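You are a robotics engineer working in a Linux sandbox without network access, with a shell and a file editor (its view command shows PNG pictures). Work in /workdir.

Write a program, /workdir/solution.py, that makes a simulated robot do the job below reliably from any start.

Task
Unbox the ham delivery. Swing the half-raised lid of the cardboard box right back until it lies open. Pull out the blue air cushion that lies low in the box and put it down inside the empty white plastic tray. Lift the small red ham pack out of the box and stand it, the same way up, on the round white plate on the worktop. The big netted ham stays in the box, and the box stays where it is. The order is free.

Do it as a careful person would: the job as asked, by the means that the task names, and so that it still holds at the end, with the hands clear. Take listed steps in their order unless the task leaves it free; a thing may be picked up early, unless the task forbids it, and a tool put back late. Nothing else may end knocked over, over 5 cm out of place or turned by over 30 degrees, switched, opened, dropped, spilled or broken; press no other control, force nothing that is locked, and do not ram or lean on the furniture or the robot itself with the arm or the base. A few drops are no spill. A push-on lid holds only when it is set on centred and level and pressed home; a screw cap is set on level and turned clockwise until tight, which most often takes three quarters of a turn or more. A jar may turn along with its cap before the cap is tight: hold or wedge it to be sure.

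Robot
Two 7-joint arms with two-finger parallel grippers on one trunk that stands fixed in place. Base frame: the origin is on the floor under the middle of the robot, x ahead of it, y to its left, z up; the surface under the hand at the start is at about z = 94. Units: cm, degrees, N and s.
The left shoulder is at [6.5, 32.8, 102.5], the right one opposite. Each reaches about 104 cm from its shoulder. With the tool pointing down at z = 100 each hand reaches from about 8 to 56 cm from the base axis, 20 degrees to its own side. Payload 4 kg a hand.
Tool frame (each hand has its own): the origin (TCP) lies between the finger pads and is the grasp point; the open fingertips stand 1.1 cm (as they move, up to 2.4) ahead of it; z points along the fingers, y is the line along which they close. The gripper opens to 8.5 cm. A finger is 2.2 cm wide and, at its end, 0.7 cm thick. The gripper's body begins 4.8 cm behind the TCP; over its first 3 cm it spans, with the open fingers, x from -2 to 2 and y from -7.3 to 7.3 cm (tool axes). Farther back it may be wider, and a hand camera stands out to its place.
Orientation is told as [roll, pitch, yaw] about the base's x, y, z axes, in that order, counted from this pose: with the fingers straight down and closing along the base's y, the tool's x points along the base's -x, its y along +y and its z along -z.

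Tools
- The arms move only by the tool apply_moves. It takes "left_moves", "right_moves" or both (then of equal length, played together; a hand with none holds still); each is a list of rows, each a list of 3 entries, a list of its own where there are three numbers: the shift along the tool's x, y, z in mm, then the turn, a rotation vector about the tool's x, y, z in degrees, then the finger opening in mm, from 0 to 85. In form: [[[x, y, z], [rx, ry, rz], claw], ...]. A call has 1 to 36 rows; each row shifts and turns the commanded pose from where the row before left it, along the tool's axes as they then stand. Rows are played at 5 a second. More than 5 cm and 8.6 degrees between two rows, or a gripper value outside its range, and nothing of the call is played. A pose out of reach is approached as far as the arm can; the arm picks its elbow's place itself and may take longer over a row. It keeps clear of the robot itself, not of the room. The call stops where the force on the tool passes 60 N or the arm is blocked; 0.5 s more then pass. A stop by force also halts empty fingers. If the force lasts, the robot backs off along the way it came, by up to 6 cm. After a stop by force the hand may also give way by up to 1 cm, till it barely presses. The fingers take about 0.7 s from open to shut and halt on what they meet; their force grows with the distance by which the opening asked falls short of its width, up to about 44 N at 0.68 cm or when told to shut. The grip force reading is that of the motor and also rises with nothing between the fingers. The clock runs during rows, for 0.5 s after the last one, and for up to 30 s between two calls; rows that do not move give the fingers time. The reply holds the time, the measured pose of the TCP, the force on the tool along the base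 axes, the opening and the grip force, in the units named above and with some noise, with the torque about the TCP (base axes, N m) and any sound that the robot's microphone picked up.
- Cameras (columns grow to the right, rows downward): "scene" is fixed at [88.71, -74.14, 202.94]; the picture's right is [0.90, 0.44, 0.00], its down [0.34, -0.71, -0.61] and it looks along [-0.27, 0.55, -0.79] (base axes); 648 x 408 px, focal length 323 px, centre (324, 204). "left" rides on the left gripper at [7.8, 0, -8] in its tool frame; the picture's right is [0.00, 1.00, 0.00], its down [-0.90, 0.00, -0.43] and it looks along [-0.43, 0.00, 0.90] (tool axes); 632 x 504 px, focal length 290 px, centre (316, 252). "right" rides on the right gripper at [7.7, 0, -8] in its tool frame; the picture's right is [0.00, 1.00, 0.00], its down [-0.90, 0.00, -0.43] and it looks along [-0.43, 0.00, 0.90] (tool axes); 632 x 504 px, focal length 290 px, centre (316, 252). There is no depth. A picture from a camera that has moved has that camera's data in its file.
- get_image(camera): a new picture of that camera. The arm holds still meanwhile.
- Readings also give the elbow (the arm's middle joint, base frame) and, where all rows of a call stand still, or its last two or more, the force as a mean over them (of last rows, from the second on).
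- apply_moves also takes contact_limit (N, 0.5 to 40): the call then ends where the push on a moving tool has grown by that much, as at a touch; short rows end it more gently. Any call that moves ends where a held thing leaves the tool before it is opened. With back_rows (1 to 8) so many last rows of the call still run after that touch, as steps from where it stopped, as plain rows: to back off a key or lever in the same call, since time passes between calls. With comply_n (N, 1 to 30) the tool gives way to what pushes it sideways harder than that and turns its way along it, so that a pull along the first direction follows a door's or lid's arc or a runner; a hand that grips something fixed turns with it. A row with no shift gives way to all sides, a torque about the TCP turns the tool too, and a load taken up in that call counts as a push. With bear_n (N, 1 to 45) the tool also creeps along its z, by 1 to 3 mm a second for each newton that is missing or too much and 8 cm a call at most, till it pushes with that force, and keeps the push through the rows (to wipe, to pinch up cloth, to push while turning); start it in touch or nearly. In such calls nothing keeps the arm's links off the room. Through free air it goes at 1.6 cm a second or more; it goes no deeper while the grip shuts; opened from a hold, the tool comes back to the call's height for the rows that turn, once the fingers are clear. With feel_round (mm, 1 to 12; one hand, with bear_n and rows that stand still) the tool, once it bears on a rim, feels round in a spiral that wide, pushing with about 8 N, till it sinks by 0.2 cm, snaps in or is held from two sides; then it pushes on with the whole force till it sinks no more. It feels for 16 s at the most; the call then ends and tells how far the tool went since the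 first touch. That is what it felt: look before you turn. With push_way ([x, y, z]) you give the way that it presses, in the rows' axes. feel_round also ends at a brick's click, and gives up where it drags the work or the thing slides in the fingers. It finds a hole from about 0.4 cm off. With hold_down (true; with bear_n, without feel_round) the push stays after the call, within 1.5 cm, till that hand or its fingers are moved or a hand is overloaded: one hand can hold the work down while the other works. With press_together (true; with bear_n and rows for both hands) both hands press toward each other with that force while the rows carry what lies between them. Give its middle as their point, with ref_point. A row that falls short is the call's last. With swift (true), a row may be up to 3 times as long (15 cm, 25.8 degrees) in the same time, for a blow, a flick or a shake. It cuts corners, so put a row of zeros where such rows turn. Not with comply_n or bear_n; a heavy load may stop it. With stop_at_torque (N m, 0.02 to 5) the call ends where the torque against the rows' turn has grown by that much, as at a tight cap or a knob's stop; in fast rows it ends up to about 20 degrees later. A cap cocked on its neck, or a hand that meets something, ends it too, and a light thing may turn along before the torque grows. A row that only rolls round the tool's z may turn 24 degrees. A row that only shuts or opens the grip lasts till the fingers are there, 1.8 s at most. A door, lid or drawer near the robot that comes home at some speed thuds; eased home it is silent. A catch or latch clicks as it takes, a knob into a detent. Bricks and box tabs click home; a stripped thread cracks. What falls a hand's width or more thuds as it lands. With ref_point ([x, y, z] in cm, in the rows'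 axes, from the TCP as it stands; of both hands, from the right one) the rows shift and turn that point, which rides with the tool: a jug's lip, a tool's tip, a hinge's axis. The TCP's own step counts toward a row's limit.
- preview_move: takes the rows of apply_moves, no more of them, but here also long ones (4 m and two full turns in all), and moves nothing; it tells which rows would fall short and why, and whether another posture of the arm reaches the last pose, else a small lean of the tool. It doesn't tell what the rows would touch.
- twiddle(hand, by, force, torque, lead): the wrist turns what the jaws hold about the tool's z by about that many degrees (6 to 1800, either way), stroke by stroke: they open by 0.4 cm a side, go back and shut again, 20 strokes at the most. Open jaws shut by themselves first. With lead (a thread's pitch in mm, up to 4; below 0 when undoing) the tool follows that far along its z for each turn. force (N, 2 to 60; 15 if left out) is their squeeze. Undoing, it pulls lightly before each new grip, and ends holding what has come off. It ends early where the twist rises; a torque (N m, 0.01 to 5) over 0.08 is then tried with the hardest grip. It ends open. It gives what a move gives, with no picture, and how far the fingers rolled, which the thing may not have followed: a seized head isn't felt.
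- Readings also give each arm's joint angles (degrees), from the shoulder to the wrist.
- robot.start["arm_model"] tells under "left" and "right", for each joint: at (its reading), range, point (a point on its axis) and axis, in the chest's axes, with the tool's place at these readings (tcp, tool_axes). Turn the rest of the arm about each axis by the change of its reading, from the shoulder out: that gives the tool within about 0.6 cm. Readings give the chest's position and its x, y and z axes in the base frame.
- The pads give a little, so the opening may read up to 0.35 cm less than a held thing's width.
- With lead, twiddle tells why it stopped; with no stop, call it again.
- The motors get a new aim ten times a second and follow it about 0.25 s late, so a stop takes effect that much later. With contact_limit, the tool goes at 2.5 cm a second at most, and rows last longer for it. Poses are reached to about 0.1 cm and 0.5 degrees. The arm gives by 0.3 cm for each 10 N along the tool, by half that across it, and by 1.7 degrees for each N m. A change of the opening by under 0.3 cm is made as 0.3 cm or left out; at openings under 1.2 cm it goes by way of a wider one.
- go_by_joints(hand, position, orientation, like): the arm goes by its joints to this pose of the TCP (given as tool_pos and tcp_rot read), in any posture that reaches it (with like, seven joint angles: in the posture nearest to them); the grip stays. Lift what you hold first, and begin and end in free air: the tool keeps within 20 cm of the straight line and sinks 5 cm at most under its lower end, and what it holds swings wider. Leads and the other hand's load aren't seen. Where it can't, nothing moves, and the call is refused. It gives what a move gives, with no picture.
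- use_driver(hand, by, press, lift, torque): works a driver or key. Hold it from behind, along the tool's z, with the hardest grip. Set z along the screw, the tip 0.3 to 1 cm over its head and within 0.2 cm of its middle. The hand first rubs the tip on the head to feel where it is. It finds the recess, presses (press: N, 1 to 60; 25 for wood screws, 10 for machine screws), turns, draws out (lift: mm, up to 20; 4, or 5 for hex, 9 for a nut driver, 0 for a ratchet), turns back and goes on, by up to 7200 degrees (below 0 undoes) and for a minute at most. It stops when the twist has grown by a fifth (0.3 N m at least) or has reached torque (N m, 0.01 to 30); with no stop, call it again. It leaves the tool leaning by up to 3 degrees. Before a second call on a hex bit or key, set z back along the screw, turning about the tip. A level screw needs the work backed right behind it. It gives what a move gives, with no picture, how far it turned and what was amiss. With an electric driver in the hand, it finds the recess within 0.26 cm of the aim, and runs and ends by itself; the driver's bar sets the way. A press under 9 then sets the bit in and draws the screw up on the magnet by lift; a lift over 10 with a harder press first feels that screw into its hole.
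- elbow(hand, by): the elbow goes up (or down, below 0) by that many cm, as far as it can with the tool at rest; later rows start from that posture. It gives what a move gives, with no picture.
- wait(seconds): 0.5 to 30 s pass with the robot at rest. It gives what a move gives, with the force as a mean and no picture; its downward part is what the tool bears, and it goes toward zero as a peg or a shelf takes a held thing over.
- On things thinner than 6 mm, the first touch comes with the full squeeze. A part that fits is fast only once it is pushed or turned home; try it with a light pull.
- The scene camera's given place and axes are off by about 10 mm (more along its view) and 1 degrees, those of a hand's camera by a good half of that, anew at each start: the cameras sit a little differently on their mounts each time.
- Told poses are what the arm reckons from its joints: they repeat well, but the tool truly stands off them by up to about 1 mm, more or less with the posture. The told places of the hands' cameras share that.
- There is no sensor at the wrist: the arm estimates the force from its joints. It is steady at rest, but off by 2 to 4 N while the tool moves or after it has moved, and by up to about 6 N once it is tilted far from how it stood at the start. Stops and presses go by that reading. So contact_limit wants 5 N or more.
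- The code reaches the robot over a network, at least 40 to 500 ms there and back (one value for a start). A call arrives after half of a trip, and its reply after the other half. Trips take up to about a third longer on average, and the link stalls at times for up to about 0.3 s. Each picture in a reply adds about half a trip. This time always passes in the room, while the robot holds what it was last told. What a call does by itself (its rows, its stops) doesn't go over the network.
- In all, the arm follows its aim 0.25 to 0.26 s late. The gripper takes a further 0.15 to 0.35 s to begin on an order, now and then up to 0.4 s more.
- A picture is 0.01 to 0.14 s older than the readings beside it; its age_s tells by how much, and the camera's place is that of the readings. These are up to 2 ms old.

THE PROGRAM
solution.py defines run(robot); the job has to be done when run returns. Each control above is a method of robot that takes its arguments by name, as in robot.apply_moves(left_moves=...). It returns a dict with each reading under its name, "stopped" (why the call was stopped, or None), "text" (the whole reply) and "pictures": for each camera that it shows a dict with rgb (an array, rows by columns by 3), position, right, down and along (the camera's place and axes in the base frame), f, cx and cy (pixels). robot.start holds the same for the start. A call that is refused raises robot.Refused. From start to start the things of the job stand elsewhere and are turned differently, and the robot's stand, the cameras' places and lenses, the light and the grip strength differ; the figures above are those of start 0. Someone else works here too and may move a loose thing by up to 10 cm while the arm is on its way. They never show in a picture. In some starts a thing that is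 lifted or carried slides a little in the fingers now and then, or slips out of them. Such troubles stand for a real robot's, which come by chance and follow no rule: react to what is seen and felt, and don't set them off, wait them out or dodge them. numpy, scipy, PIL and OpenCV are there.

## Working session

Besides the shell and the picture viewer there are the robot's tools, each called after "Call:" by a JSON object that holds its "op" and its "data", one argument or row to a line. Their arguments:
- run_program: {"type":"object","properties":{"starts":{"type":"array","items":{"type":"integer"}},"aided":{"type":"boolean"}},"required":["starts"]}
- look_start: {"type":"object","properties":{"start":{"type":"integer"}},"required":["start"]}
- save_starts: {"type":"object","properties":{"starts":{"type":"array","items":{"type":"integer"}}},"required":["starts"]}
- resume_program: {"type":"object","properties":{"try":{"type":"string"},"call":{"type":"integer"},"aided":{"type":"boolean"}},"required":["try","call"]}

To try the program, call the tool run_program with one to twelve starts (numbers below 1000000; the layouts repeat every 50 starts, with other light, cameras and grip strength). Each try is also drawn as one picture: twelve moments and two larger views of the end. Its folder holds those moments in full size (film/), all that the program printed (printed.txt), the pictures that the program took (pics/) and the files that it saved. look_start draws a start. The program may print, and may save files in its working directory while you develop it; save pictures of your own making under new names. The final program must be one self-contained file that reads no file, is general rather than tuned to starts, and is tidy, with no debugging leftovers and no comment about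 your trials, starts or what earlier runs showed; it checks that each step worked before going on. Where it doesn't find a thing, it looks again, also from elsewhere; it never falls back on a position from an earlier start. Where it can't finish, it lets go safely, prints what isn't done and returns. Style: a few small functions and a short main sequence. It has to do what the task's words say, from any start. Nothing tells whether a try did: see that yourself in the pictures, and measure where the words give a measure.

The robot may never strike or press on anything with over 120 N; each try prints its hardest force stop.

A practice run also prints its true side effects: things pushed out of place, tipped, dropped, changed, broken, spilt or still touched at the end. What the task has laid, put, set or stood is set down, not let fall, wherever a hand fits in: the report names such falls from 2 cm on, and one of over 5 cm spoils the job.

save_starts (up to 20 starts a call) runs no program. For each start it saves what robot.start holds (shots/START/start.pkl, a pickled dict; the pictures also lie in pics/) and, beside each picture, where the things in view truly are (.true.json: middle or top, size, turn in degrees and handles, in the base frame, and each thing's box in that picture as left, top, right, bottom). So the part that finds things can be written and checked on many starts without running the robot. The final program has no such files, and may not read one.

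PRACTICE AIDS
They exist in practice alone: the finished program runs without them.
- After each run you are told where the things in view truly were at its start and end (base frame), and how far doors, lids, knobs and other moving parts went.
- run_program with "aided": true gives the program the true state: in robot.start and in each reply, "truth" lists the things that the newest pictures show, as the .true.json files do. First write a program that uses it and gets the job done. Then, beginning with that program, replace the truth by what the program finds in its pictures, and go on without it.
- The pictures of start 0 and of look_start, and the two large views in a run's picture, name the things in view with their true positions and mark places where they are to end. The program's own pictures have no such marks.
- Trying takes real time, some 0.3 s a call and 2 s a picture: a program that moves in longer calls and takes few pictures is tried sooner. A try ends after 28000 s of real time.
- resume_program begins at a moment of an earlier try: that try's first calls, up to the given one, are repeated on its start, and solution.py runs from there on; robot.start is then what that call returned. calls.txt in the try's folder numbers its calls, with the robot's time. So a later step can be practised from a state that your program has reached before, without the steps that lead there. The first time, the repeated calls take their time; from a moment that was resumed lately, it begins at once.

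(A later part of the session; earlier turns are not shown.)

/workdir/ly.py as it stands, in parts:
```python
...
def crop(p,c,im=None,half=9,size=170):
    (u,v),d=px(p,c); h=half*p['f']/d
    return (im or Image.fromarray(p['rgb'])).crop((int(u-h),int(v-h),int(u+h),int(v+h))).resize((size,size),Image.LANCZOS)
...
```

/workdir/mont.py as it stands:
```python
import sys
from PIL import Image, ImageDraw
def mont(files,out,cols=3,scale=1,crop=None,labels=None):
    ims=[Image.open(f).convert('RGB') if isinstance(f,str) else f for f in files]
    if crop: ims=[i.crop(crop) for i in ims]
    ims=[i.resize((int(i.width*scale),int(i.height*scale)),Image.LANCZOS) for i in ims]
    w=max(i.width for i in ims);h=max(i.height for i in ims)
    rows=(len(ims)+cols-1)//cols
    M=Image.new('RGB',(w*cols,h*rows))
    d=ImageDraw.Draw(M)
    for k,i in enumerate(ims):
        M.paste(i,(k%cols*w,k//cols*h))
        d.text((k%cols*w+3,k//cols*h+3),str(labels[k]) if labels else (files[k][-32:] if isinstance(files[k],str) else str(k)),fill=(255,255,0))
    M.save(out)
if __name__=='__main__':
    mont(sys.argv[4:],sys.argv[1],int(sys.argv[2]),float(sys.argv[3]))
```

Call:
{"op": "run_program", "data": {
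  "starts": [20,21,22,23,24,25,26,27,28,29,30,31]
}}

```text
start 20: the program ran to its end; ended at 133 s after 57 calls; force stops 0; side effects: none; picture: runs/049_start20/film.png
truly, at the start (base frame, cm): box lid middle [86.8, 1.6, 123.2], turned to 70.6 degrees (shut 0.0, open 197.0); small ham pack middle [76.8, -18.6, 100.0], turned 90.0 degrees; side plate middle [40.8, 3.1, 95.0], turned -7.0 degrees; short air cushion middle [60.0, -8.5, 100.1]; cutlery tray middle [54.9, -43.7, 96.0], turned -23.0 degrees; far side flap middle [54.8, -3.7, 120.8], turned to 19.5 degrees (shut 0.0, open 80.0); far tuck tab middle [53.8, -10.8, 139.3], turned to 24.0 degrees (shut 0.0, open 80.0)
truly, at the end (base frame, cm): box lid middle [86.8, 21.6, 103.6], turned to 198.3 degrees (shut 0.0, open 197.0); small ham pack middle [40.1, 2.9, 100.2], turned 104.0 degrees; side plate middle [40.8, 3.1, 95.0], turned -7.0 degrees; short air cushion middle [60.1, -43.0, 97.3]; cutlery tray middle [54.9, -43.7, 96.0], turned -23.0 degrees; far side flap middle [54.8, 23.0, 109.3], turned to 19.5 degrees (shut 0.0, open 80.0); far tuck tab middle [53.8, 41.8, 103.7], turned to 24.0 degrees (shut 0.0, open 80.0)
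truly, parts that move: box lid turns from 0 (shut) to 197 (open) degrees: 70.6 at the start, 70.6 to 198.3 on the way, 198.3 at the end; far side flap turns from 0 (shut) to 80 (open) degrees: 19.5 at the start, 19.5 to 19.5 on the way, 19.5 at the end; far tuck tab turns from 0 (shut) to 80 (open) degrees: 24 at the start, 24 to 24 on the way, 24 at the end; front flap turns from 90 (shut) to 21 (open) degrees: 22 at the start, 22 to 22 on the way, 22 at the end

start 21: the program ran to its end; ended at 131 s after 57 calls; force stops 0; side effects: none; picture: runs/049_start21/film.png
truly, at the start (base frame, cm): box lid middle [81.8, -3.4, 123.2], turned to 70.6 degrees (shut 0.0, open 197.0); small ham pack middle [71.8, -23.6, 100.0], turned 90.0 degrees; side plate middle [35.9, -20.3, 95.0], turned -67.0 degrees; short air cushion middle [55.0, -13.5, 100.1]; cutlery tray middle [56.0, -47.0, 96.0], turned -180.0 degrees; far side flap middle [49.8, -8.7, 120.8], turned to 19.5 degrees (shut 0.0, open 80.0); far tuck tab middle [48.8, -15.8, 139.3], turned to 24.0 degrees (shut 0.0, open 80.0)
truly, at the end (base frame, cm): box lid middle [81.8, 16.6, 103.6], turned to 198.3 degrees (shut 0.0, open 197.0); small ham pack middle [35.8, -20.6, 100.2], turned 104.0 degrees; side plate middle [35.9, -20.3, 95.0], turned -67.0 degrees; short air cushion middle [60.4, -43.7, 97.4]; cutlery tray middle [56.0, -47.0, 96.0], turned -180.0 degrees; far tuck tab middle [48.8, 36.8, 103.7], turned to 24.0 degrees (shut 0.0, open 80.0); far side flap middle [49.8, 18.0, 109.3], turned to 19.5 degrees (shut 0.0, open 80.0)
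truly, parts that move: box lid turns from 0 (shut) to 197 (open) degrees: 70.6 at the start, 70.6 to 198.3 on the way, 198.3 at the end; far side flap turns from 0 (shut) to 80 (open) degrees: 19.5 at the start, 19.5 to 19.5 on the way, 19.5 at the end; far tuck tab turns from 0 (shut) to 80 (open) degrees: 24 at the start, 24 to 24 on the way, 24 at the end; front flap turns from 90 (shut) to 21 (open) degrees: 22 at the start, 22 to 22 on the way, 22 at the end

start 22: the program ran to its end; ended at 153 s after 57 calls; force stops 0; side effects: none; picture: runs/049_start22/film.png
truly, at the start (base frame, cm): box lid middle [86.8, 1.6, 123.2], turned to 70.6 degrees (shut 0.0, open 197.0); small ham pack middle [76.8, -18.6, 100.0], turned 90.0 degrees; side plate middle [40.8, -1.0, 95.0], turned 103.0 degrees; short air cushion middle [60.0, -8.5, 100.1]; cutlery tray middle [61.0, -42.0, 96.0], turned -180.0 degrees; far side flap middle [54.8, -3.7, 120.8], turned to 19.5 degrees (shut 0.0, open 80.0); far tuck tab middle [53.8, -10.8, 139.3], turned to 24.0 degrees (shut 0.0, open 80.0)
truly, at the end (base frame, cm): box lid middle [86.8, 21.6, 103.6], turned to 198.3 degrees (shut 0.0, open 197.0); small ham pack middle [40.6, -0.8, 100.2], turned 106.0 degrees; side plate middle [40.8, -1.0, 95.0], turned 103.0 degrees; short air cushion middle [64.3, -38.7, 97.7]; cutlery tray middle [61.0, -42.0, 96.0], turned -180.0 degrees; far tuck tab middle [53.8, 41.8, 103.7], turned to 24.0 degrees (shut 0.0, open 80.0); far side flap middle [54.8, 23.0, 109.3], turned to 19.5 degrees (shut 0.0, open 80.0)
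truly, parts that move: box lid turns from 0 (shut) to 197 (open) degrees: 70.6 at the start, 70.6 to 198.3 on the way, 198.3 at the end; far side flap turns from 0 (shut) to 80 (open) degrees: 19.5 at the start, 19.5 to 19.5 on the way, 19.5 at the end; far tuck tab turns from 0 (shut) to 80 (open) degrees: 24 at the start, 24 to 24 on the way, 24 at the end; front flap turns from 90 (shut) to 21 (open) degrees: 22 at the start, 22 to 22 on the way, 22 at the end

start 23: the program ran to its end; ended at 140 s after 55 calls; force stops 0; side effects: none; picture: runs/049_start23/film.png
truly, at the start (base frame, cm): box lid middle [81.8, 1.6, 123.2], turned to 70.6 degrees (shut 0.0, open 197.0); small ham pack middle [71.8, -18.6, 100.0], turned 90.0 degrees; side plate middle [35.7, -8.6, 95.0], turned 170.0 degrees; short air cushion middle [55.0, -8.5, 100.1]; cutlery tray middle [53.5, -44.6, 96.0], turned 17.0 degrees; far side flap middle [49.8, -3.7, 120.8], turned to 19.5 degrees (shut 0.0, open 80.0); far tuck tab middle [48.8, -10.8, 139.3], turned to 24.0 degrees (shut 0.0, open 80.0)
truly, at the end (base frame, cm): box lid middle [81.8, 21.6, 103.6], turned to 198.3 degrees (shut 0.0, open 197.0); small ham pack middle [36.3, -8.3, 100.2], turned 104.0 degrees; side plate middle [35.7, -8.6, 95.0], turned 170.0 degrees; short air cushion middle [56.4, -39.2, 97.4]; cutlery tray middle [53.5, -44.6, 96.0], turned 17.0 degrees; far tuck tab middle [48.8, 41.8, 103.7], turned to 24.0 degrees (shut 0.0, open 80.0); far side flap middle [49.8, 23.0, 109.3], turned to 19.5 degrees (shut 0.0, open 80.0)
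truly, parts that move: box lid turns from 0 (shut) to 197 (open) degrees: 70.6 at the start, 70.6 to 198.3 on the way, 198.3 at the end; far side flap turns from 0 (shut) to 80 (open) degrees: 19.5 at the start, 19.5 to 19.5 on the way, 19.5 at the end; far tuck tab turns from 0 (shut) to 80 (open) degrees: 24 at the start, 24 to 24 on the way, 24 at the end; front flap turns from 90 (shut) to 21 (open) degrees: 22 at the start, 22 to 22 on the way, 22 at the end

start 24: the program ran to its end; ended at 146 s after 55 calls; force stops 0; side effects: none; picture: runs/049_start24/film.png
truly, at the start (base frame, cm): box lid middle [81.8, -3.4, 123.2], turned to 70.6 degrees (shut 0.0, open 197.0); small ham pack middle [71.8, -23.6, 100.0], turned 90.0 degrees; side plate middle [38.3, -8.5, 95.0], turned -177.0 degrees; short air cushion middle [55.0, -13.5, 100.1]; cutlery tray middle [56.0, -47.0, 96.0], turned -180.0 degrees; far side flap middle [49.8, -8.7, 120.8], turned to 19.5 degrees (shut 0.0, open 80.0); far tuck tab middle [48.8, -15.8, 139.3], turned to 24.0 degrees (shut 0.0, open 80.0)
truly, at the end (base frame, cm): box lid middle [81.8, 16.6, 103.6], turned to 198.3 degrees (shut 0.0, open 197.0); small ham pack middle [37.7, -8.3, 100.2], turned 103.0 degrees; side plate middle [38.3, -8.5, 95.0], turned -177.0 degrees; short air cushion middle [59.1, -43.6, 97.8]; cutlery tray middle [56.0, -47.0, 96.0], turned -180.0 degrees; far tuck tab middle [48.8, 36.8, 103.7], turned to 24.0 degrees (shut 0.0, open 80.0); far side flap middle [49.8, 18.0, 109.3], turned to 19.5 degrees (shut 0.0, open 80.0)
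truly, parts that move: box lid turns from 0 (shut) to 197 (open) degrees: 70.6 at the start, 70.6 to 198.3 on the way, 198.3 at the end; far side flap turns from 0 (shut) to 80 (open) degrees: 19.5 at the start, 19.5 to 19.5 on the way, 19.5 at the end; far tuck tab turns from 0 (shut) to 80 (open) degrees: 24 at the start, 24 to 24 on the way, 24 at the end; front flap turns from 90 (shut) to 21 (open) degrees: 22 at the start, 22 to 22 on the way, 22 at the end

start 25: the program ran to its end; ended at 146 s after 55 calls; force stops 0; side effects: none; picture: runs/049_start25/film.png
truly, at the start (base frame, cm): box lid middle [81.8, 1.6, 123.2], turned to 70.6 degrees (shut 0.0, open 197.0); small ham pack middle [71.8, -18.6, 100.0], turned 90.0 degrees; side plate middle [35.7, -11.3, 95.0], turned 4.0 degrees; short air cushion middle [55.0, -8.5, 100.1]; cutlery tray middle [55.3, -44.5, 96.0], turned -23.0 degrees; far side flap middle [49.8, -3.7, 120.8], turned to 19.5 degrees (shut 0.0, open 80.0); far tuck tab middle [48.8, -10.8, 139.3], turned to 24.0 degrees (shut 0.0, open 80.0)
truly, at the end (base frame, cm): box lid middle [81.8, 21.6, 103.6], turned to 198.3 degrees (shut 0.0, open 197.0); small ham pack middle [35.7, -11.3, 100.2], turned 103.0 degrees; side plate middle [35.7, -11.3, 95.0], turned 4.0 degrees; short air cushion middle [59.3, -43.2, 97.8]; cutlery tray middle [55.3, -44.5, 96.0], turned -23.0 degrees; far tuck tab middle [48.8, 41.8, 103.7], turned to 24.0 degrees (shut 0.0, open 80.0); far side flap middle [49.8, 23.0, 109.3], turned to 19.5 degrees (shut 0.0, open 80.0)
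truly, parts that move: box lid turns from 0 (shut) to 197 (open) degrees: 70.6 at the start, 70.6 to 198.3 on the way, 198.3 at the end; far side flap turns from 0 (shut) to 80 (open) degrees: 19.5 at the start, 19.5 to 19.5 on the way, 19.5 at the end; far tuck tab turns from 0 (shut) to 80 (open) degrees: 24 at the start, 24 to 24 on the way, 24 at the end; front flap turns from 90 (shut) to 21 (open) degrees: 22 at the start, 22 to 22 on the way, 22 at the end

start 26: the program ran to its end; ended at 133 s after 57 calls; force stops 0; side effects: none; picture: runs/049_start26/film.png
truly, at the start (base frame, cm): box lid middle [81.8, -3.4, 123.2], turned to 70.6 degrees (shut 0.0, open 197.0); small ham pack middle [71.8, -23.6, 100.0], turned 90.0 degrees; side plate middle [37.5, -23.2, 95.0], turned 174.0 degrees; short air cushion middle [55.0, -13.5, 100.1]; cutlery tray middle [42.3, -53.8, 96.0], turned 7.0 degrees; far side flap middle [49.8, -8.7, 120.8], turned to 19.5 degrees (shut 0.0, open 80.0); far tuck tab middle [48.8, -15.8, 139.3], turned to 24.0 degrees (shut 0.0, open 80.0)
truly, at the end (base frame, cm): box lid middle [81.8, 16.6, 103.6], turned to 198.3 degrees (shut 0.0, open 197.0); small ham pack middle [37.2, -23.1, 100.2], turned 102.0 degrees; side plate middle [37.5, -23.2, 95.0], turned 174.0 degrees; short air cushion middle [45.3, -50.4, 97.7]; cutlery tray middle [42.3, -53.8, 96.0], turned 7.0 degrees; far tuck tab middle [48.8, 36.8, 103.7], turned to 24.0 degrees (shut 0.0, open 80.0); far side flap middle [49.8, 18.0, 109.3], turned to 19.5 degrees (shut 0.0, open 80.0)
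truly, parts that move: box lid turns from 0 (shut) to 197 (open) degrees: 70.6 at the start, 70.6 to 198.3 on the way, 198.3 at the end; far side flap turns from 0 (shut) to 80 (open) degrees: 19.5 at the start, 19.5 to 19.5 on the way, 19.5 at the end; far tuck tab turns from 0 (shut) to 80 (open) degrees: 24 at the start, 24 to 24 on the way, 24 at the end; front flap turns from 90 (shut) to 21 (open) degrees: 22 at the start, 22 to 22 on the way, 22 at the end

start 27: the program ran to its end; ended at 149 s after 57 calls; force stops 0; side effects: none; picture: runs/049_start27/film.png
truly, at the start (base frame, cm): box lid middle [81.8, -3.4, 123.2], turned to 70.6 degrees (shut 0.0, open 197.0); small ham pack middle [71.8, -23.6, 100.0], turned 90.0 degrees; side plate middle [37.4, -16.7, 95.0], turned -90.0 degrees; short air cushion middle [55.0, -13.5, 100.1]; cutlery tray middle [46.8, -50.5, 96.0], turned -9.0 degrees; far side flap middle [49.8, -8.7, 120.8], turned to 19.5 degrees (shut 0.0, open 80.0); far tuck tab middle [48.8, -15.8, 139.3], turned to 24.0 degrees (shut 0.0, open 80.0)
truly, at the end (base frame, cm): box lid middle [81.8, 16.6, 103.6], turned to 198.3 degrees (shut 0.0, open 197.0); small ham pack middle [37.3, -17.0, 100.2], turned 101.0 degrees; side plate middle [37.4, -16.7, 95.0], turned -90.0 degrees; short air cushion middle [51.6, -48.8, 97.3]; cutlery tray middle [46.8, -50.5, 96.0], turned -9.0 degrees; far tuck tab middle [48.8, 36.8, 103.7], turned to 24.0 degrees (shut 0.0, open 80.0); far side flap middle [49.8, 18.0, 109.3], turned to 19.5 degrees (shut 0.0, open 80.0)
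truly, parts that move: box lid turns from 0 (shut) to 197 (open) degrees: 70.6 at the start, 70.6 to 198.3 on the way, 198.3 at the end; far side flap turns from 0 (shut) to 80 (open) degrees: 19.5 at the start, 19.5 to 19.5 on the way, 19.5 at the end; far tuck tab turns from 0 (shut) to 80 (open) degrees: 24 at the start, 24 to 24 on the way, 24 at the end; front flap turns from 90 (shut) to 21 (open) degrees: 22 at the start, 22 to 22 on the way, 22 at the end

start 28: the program ran to its end; ended at 181 s after 74 calls; force stops 0; side effects: none; picture: runs/049_start28/film.png
truly, at the start (base frame, cm): box lid middle [81.8, -8.4, 123.2], turned to 70.6 degrees (shut 0.0, open 197.0); small ham pack middle [71.8, -28.6, 100.0], turned 90.0 degrees; side plate middle [36.1, -26.9, 95.0], turned 169.0 degrees; short air cushion middle [55.0, -18.5, 100.1]; cutlery tray middle [44.2, -55.4, 96.0], turned 2.0 degrees; far side flap middle [49.8, -13.7, 120.8], turned to 19.5 degrees (shut 0.0, open 80.0); far tuck tab middle [48.8, -20.8, 139.3], turned to 24.0 degrees (shut 0.0, open 80.0)
truly, at the end (base frame, cm): box lid middle [81.8, 11.6, 103.6], turned to 198.3 degrees (shut 0.0, open 197.0); small ham pack middle [36.0, -27.6, 100.2], turned 101.0 degrees; side plate middle [36.1, -26.9, 95.0], turned 169.0 degrees; short air cushion middle [48.5, -52.1, 97.3]; cutlery tray middle [44.2, -55.4, 96.0], turned 2.0 degrees; far tuck tab middle [48.8, 31.8, 103.7], turned to 24.0 degrees (shut 0.0, open 80.0); far side flap middle [49.8, 13.0, 109.3], turned to 19.5 degrees (shut 0.0, open 80.0)
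truly, parts that move: box lid turns from 0 (shut) to 197 (open) degrees: 70.6 at the start, 70.6 to 198.3 on the way, 198.3 at the end; far side flap turns from 0 (shut) to 80 (open) degrees: 19.5 at the start, 19.5 to 19.5 on the way, 19.5 at the end; far tuck tab turns from 0 (shut) to 80 (open) degrees: 24 at the start, 24 to 24 on the way, 24 at the end; front flap turns from 90 (shut) to 21 (open) degrees: 22 at the start, 22 to 22 on the way, 22 at the end

start 29: the program ran to its end; ended at 131 s after 55 calls; force stops 0; side effects: none; picture: runs/049_start29/film.png
truly, at the start (base frame, cm): box lid middle [81.8, -3.4, 123.2], turned to 70.6 degrees (shut 0.0, open 197.0); small ham pack middle [71.8, -23.6, 100.0], turned 90.0 degrees; side plate middle [37.5, -15.1, 95.0], turned -92.0 degrees; short air cushion middle [55.0, -13.5, 100.1]; cutlery tray middle [53.9, -51.4, 96.0], turned -22.0 degrees; far side flap middle [49.8, -8.7, 120.8], turned to 19.5 degrees (shut 0.0, open 80.0); far tuck tab middle [48.8, -15.8, 139.3], turned to 24.0 degrees (shut 0.0, open 80.0)
truly, at the end (base frame, cm): box lid middle [81.8, 16.6, 103.6], turned to 198.3 degrees (shut 0.0, open 197.0); small ham pack middle [37.2, -14.9, 100.2], turned 103.0 degrees; side plate middle [37.5, -15.1, 95.0], turned -92.0 degrees; short air cushion middle [57.9, -50.0, 97.8]; cutlery tray middle [53.9, -51.4, 96.0], turned -22.0 degrees; far tuck tab middle [48.8, 36.8, 103.7], turned to 24.0 degrees (shut 0.0, open 80.0); far side flap middle [49.8, 18.0, 109.3], turned to 19.5 degrees (shut 0.0, open 80.0)
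truly, parts that move: box lid turns from 0 (shut) to 197 (open) degrees: 70.6 at the start, 70.6 to 198.3 on the way, 198.3 at the end; far side flap turns from 0 (shut) to 80 (open) degrees: 19.5 at the start, 19.5 to 19.5 on the way, 19.5 at the end; far tuck tab turns from 0 (shut) to 80 (open) degrees: 24 at the start, 24 to 24 on the way, 24 at the end; front flap turns from 90 (shut) to 21 (open) degrees: 22 at the start, 22 to 22 on the way, 22 at the end

start 30: the program ran to its end; ended at 140 s after 57 calls; force stops 0; side effects: none; picture: runs/049_start30/film.png
truly, at the start (base frame, cm): box lid middle [81.8, 6.6, 123.2], turned to 70.6 degrees (shut 0.0, open 197.0); small ham pack middle [71.8, -13.6, 100.0], turned 90.0 degrees; side plate middle [34.9, 8.3, 95.0], turned -9.0 degrees; short air cushion middle [55.0, -3.5, 100.1]; cutlery tray middle [47.8, -39.7, 96.0], turned 161.0 degrees; far side flap middle [49.8, 1.3, 120.8], turned to 19.5 degrees (shut 0.0, open 80.0); far tuck tab middle [48.8, -5.8, 139.3], turned to 24.0 degrees (shut 0.0, open 80.0)
truly, at the end (base frame, cm): box lid middle [81.8, 26.6, 103.6], turned to 198.3 degrees (shut 0.0, open 197.0); small ham pack middle [34.4, 8.7, 100.2], turned 105.0 degrees; side plate middle [34.9, 8.3, 95.0], turned -9.0 degrees; short air cushion middle [53.0, -38.2, 97.4]; cutlery tray middle [47.8, -39.7, 96.0], turned 161.0 degrees; far tuck tab middle [48.8, 46.8, 103.7], turned to 24.0 degrees (shut 0.0, open 80.0); far side flap middle [49.8, 28.0, 109.3], turned to 19.5 degrees (shut 0.0, open 80.0)
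truly, parts that move: box lid turns from 0 (shut) to 197 (open) degrees: 70.6 at the start, 70.6 to 198.3 on the way, 198.3 at the end; far side flap turns from 0 (shut) to 80 (open) degrees: 19.5 at the start, 19.5 to 19.5 on the way, 19.5 at the end; far tuck tab turns from 0 (shut) to 80 (open) degrees: 24 at the start, 24 to 24 on the way, 24 at the end; front flap turns from 90 (shut) to 21 (open) degrees: 22 at the start, 22 to 22 on the way, 22 at the end

start 31: the program ran to its end; ended at 143 s after 57 calls; force stops 0; side effects: none; picture: runs/049_start31/film.png
truly, at the start (base frame, cm): box lid middle [86.8, -3.4, 123.2], turned to 70.6 degrees (shut 0.0, open 197.0); small ham pack middle [76.8, -23.6, 100.0], turned 90.0 degrees; side plate middle [41.3, -19.7, 95.0], turned 83.0 degrees; short air cushion middle [60.0, -13.5, 100.1]; cutlery tray middle [59.8, -50.1, 96.0], turned -162.0 degrees; far side flap middle [54.8, -8.7, 120.8], turned to 19.5 degrees (shut 0.0, open 80.0); far tuck tab middle [53.8, -15.8, 139.3], turned to 24.0 degrees (shut 0.0, open 80.0)
truly, at the end (base frame, cm): box lid middle [86.8, 16.6, 103.6], turned to 198.3 degrees (shut 0.0, open 197.0); small ham pack middle [41.1, -19.9, 100.2], turned 106.0 degrees; side plate middle [41.3, -19.7, 95.0], turned 83.0 degrees; short air cushion middle [63.2, -46.3, 97.4]; cutlery tray middle [59.8, -50.1, 96.0], turned -162.0 degrees; far tuck tab middle [53.8, 36.8, 103.7], turned to 24.0 degrees (shut 0.0, open 80.0); far side flap middle [54.8, 18.0, 109.3], turned to 19.5 degrees (shut 0.0, open 80.0)
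truly, parts that move: box lid turns from 0 (shut) to 197 (open) degrees: 70.6 at the start, 70.6 to 198.3 on the way, 198.3 at the end; far side flap turns from 0 (shut) to 80 (open) degrees: 19.5 at the start, 19.5 to 19.5 on the way, 19.5 at the end; far tuck tab turns from 0 (shut) to 80 (open) degrees: 24 at the start, 24 to 24 on the way, 24 at the end; front flap turns from 90 (shut) to 21 (open) degrees: 22 at the start, 22 to 22 on the way, 22 at the end
```

```bash
cd /workdir && cat runs/049_start*/printed.txt; cat runs/049_start28/calls.txt | awk '{printf "%s:%s:%s ",$1,$2,substr($4,1,5)}'; echo; ls runs/049_start28 runs/049_start28/pics runs/049_start28/film | head -90 | tr '\n' ' '
cat > y8.py <<'EOF'
import sys,glob
from PIL import Image
from mont import mont
R=sorted(glob.glob('runs/%s_*'%sys.argv[1]))
ims=[Image.open(r+'/film.png').convert('RGB').crop((30,740,430,1000)) for r in R]
mont(ims,'tmp/m.png',3,1.05,labels=[r[9:] for r in R])
EOF
python y8.py 049
```

```text
1:2.6:apply 2:16.5:go_by 3:16.8:get_i 4:19.9:apply 5:20.1:get_i 6:24.2:apply 7:30.5:apply 8:32.4:apply 9:38.0:apply 10:38.2:get_i 11:39.0:get_i 12:42.4:apply 13:42.6:get_i 14:46.9:apply 15:47.1:get_i 16:49.9:apply 17:50.1:get_i 18:51.6:apply 19:54.7:apply 20:57.0:apply 21:60.3:apply 22:64.2:apply 23:64.4:get_i 24:68.2:apply 25:71.1:apply 26:73.9:apply 27:75.8:apply 28:78.5:apply 29:80.4:apply 30:84.1:apply 31:84.3:get_i 32:85.8:get_i 33:91.5:apply 34:91.7:get_i 35:94.2:apply 36:94.4:get_i 37:97.6:apply 38:97.8:get_i 39:103.7:apply 40:103.9:get_i 41:109.4:apply 42:112.5:apply 43:114.6:apply 44:116.7:apply 45:118.8:apply 46:121.5:apply 47:122.9:apply 48:124.4:apply 49:127.6:go_by 50:130.9:apply 51:131.1:get_i 52:133.5:apply 53:133.7:get_i 54:136.9:apply 55:137.1:get_i 56:143.1:apply 57:143.3:get_i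 58:148.6:apply 59:151.8:apply 60:153.7:apply 61:157.5:apply 62:160.8:apply 63:161.0:get_i 64:162.9:apply 65:165.6:apply 66:169.8:apply 67:171.0:apply 68:172.9:apply 69:175.0:apply 70:177.8:apply 71:179.1:apply 72:179.3:get_i 73:180.4:apply 74:180.7:get_i 
runs/049_start28: calls.txt film film.png pics printed.txt solution.py  runs/049_start28/film: 00_0s.png 01_17s.png 02_38s.png 03_47s.png 04_60s.png 05_80s.png 06_92s.png 07_109s.png 08_123s.png 09_143s.png 10_170s.png 11_181s.png  runs/049_start28/pics: 000_left.json 000_left.png 000_right.json 000_right.png 000_scene.json 000_scene.png 004_scene.json 004_scene.png 006_right.json 006_right.png 014_left.json 014_left.png 015_scene.json 015_scene.png 017_right.json 017_right.png 020_right.json 020_right.png 022_right.json 022_right.png 030_right.json 030_right.png 041_right.json 041_right.png 042_right.json 042_right.png 046_right.json 046_right.png 048_right.json 048_right.png 051_right.json 051_right.png 054_right.json 054_right.png 069_right.json 069_right.png 071_right.json 071_right.png 073_right.json 073_right.png 076_right.json 076_right.png 084_right.json 084_right.png 095_right.json 095_right.png 097_right.json 097_right.png 
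```

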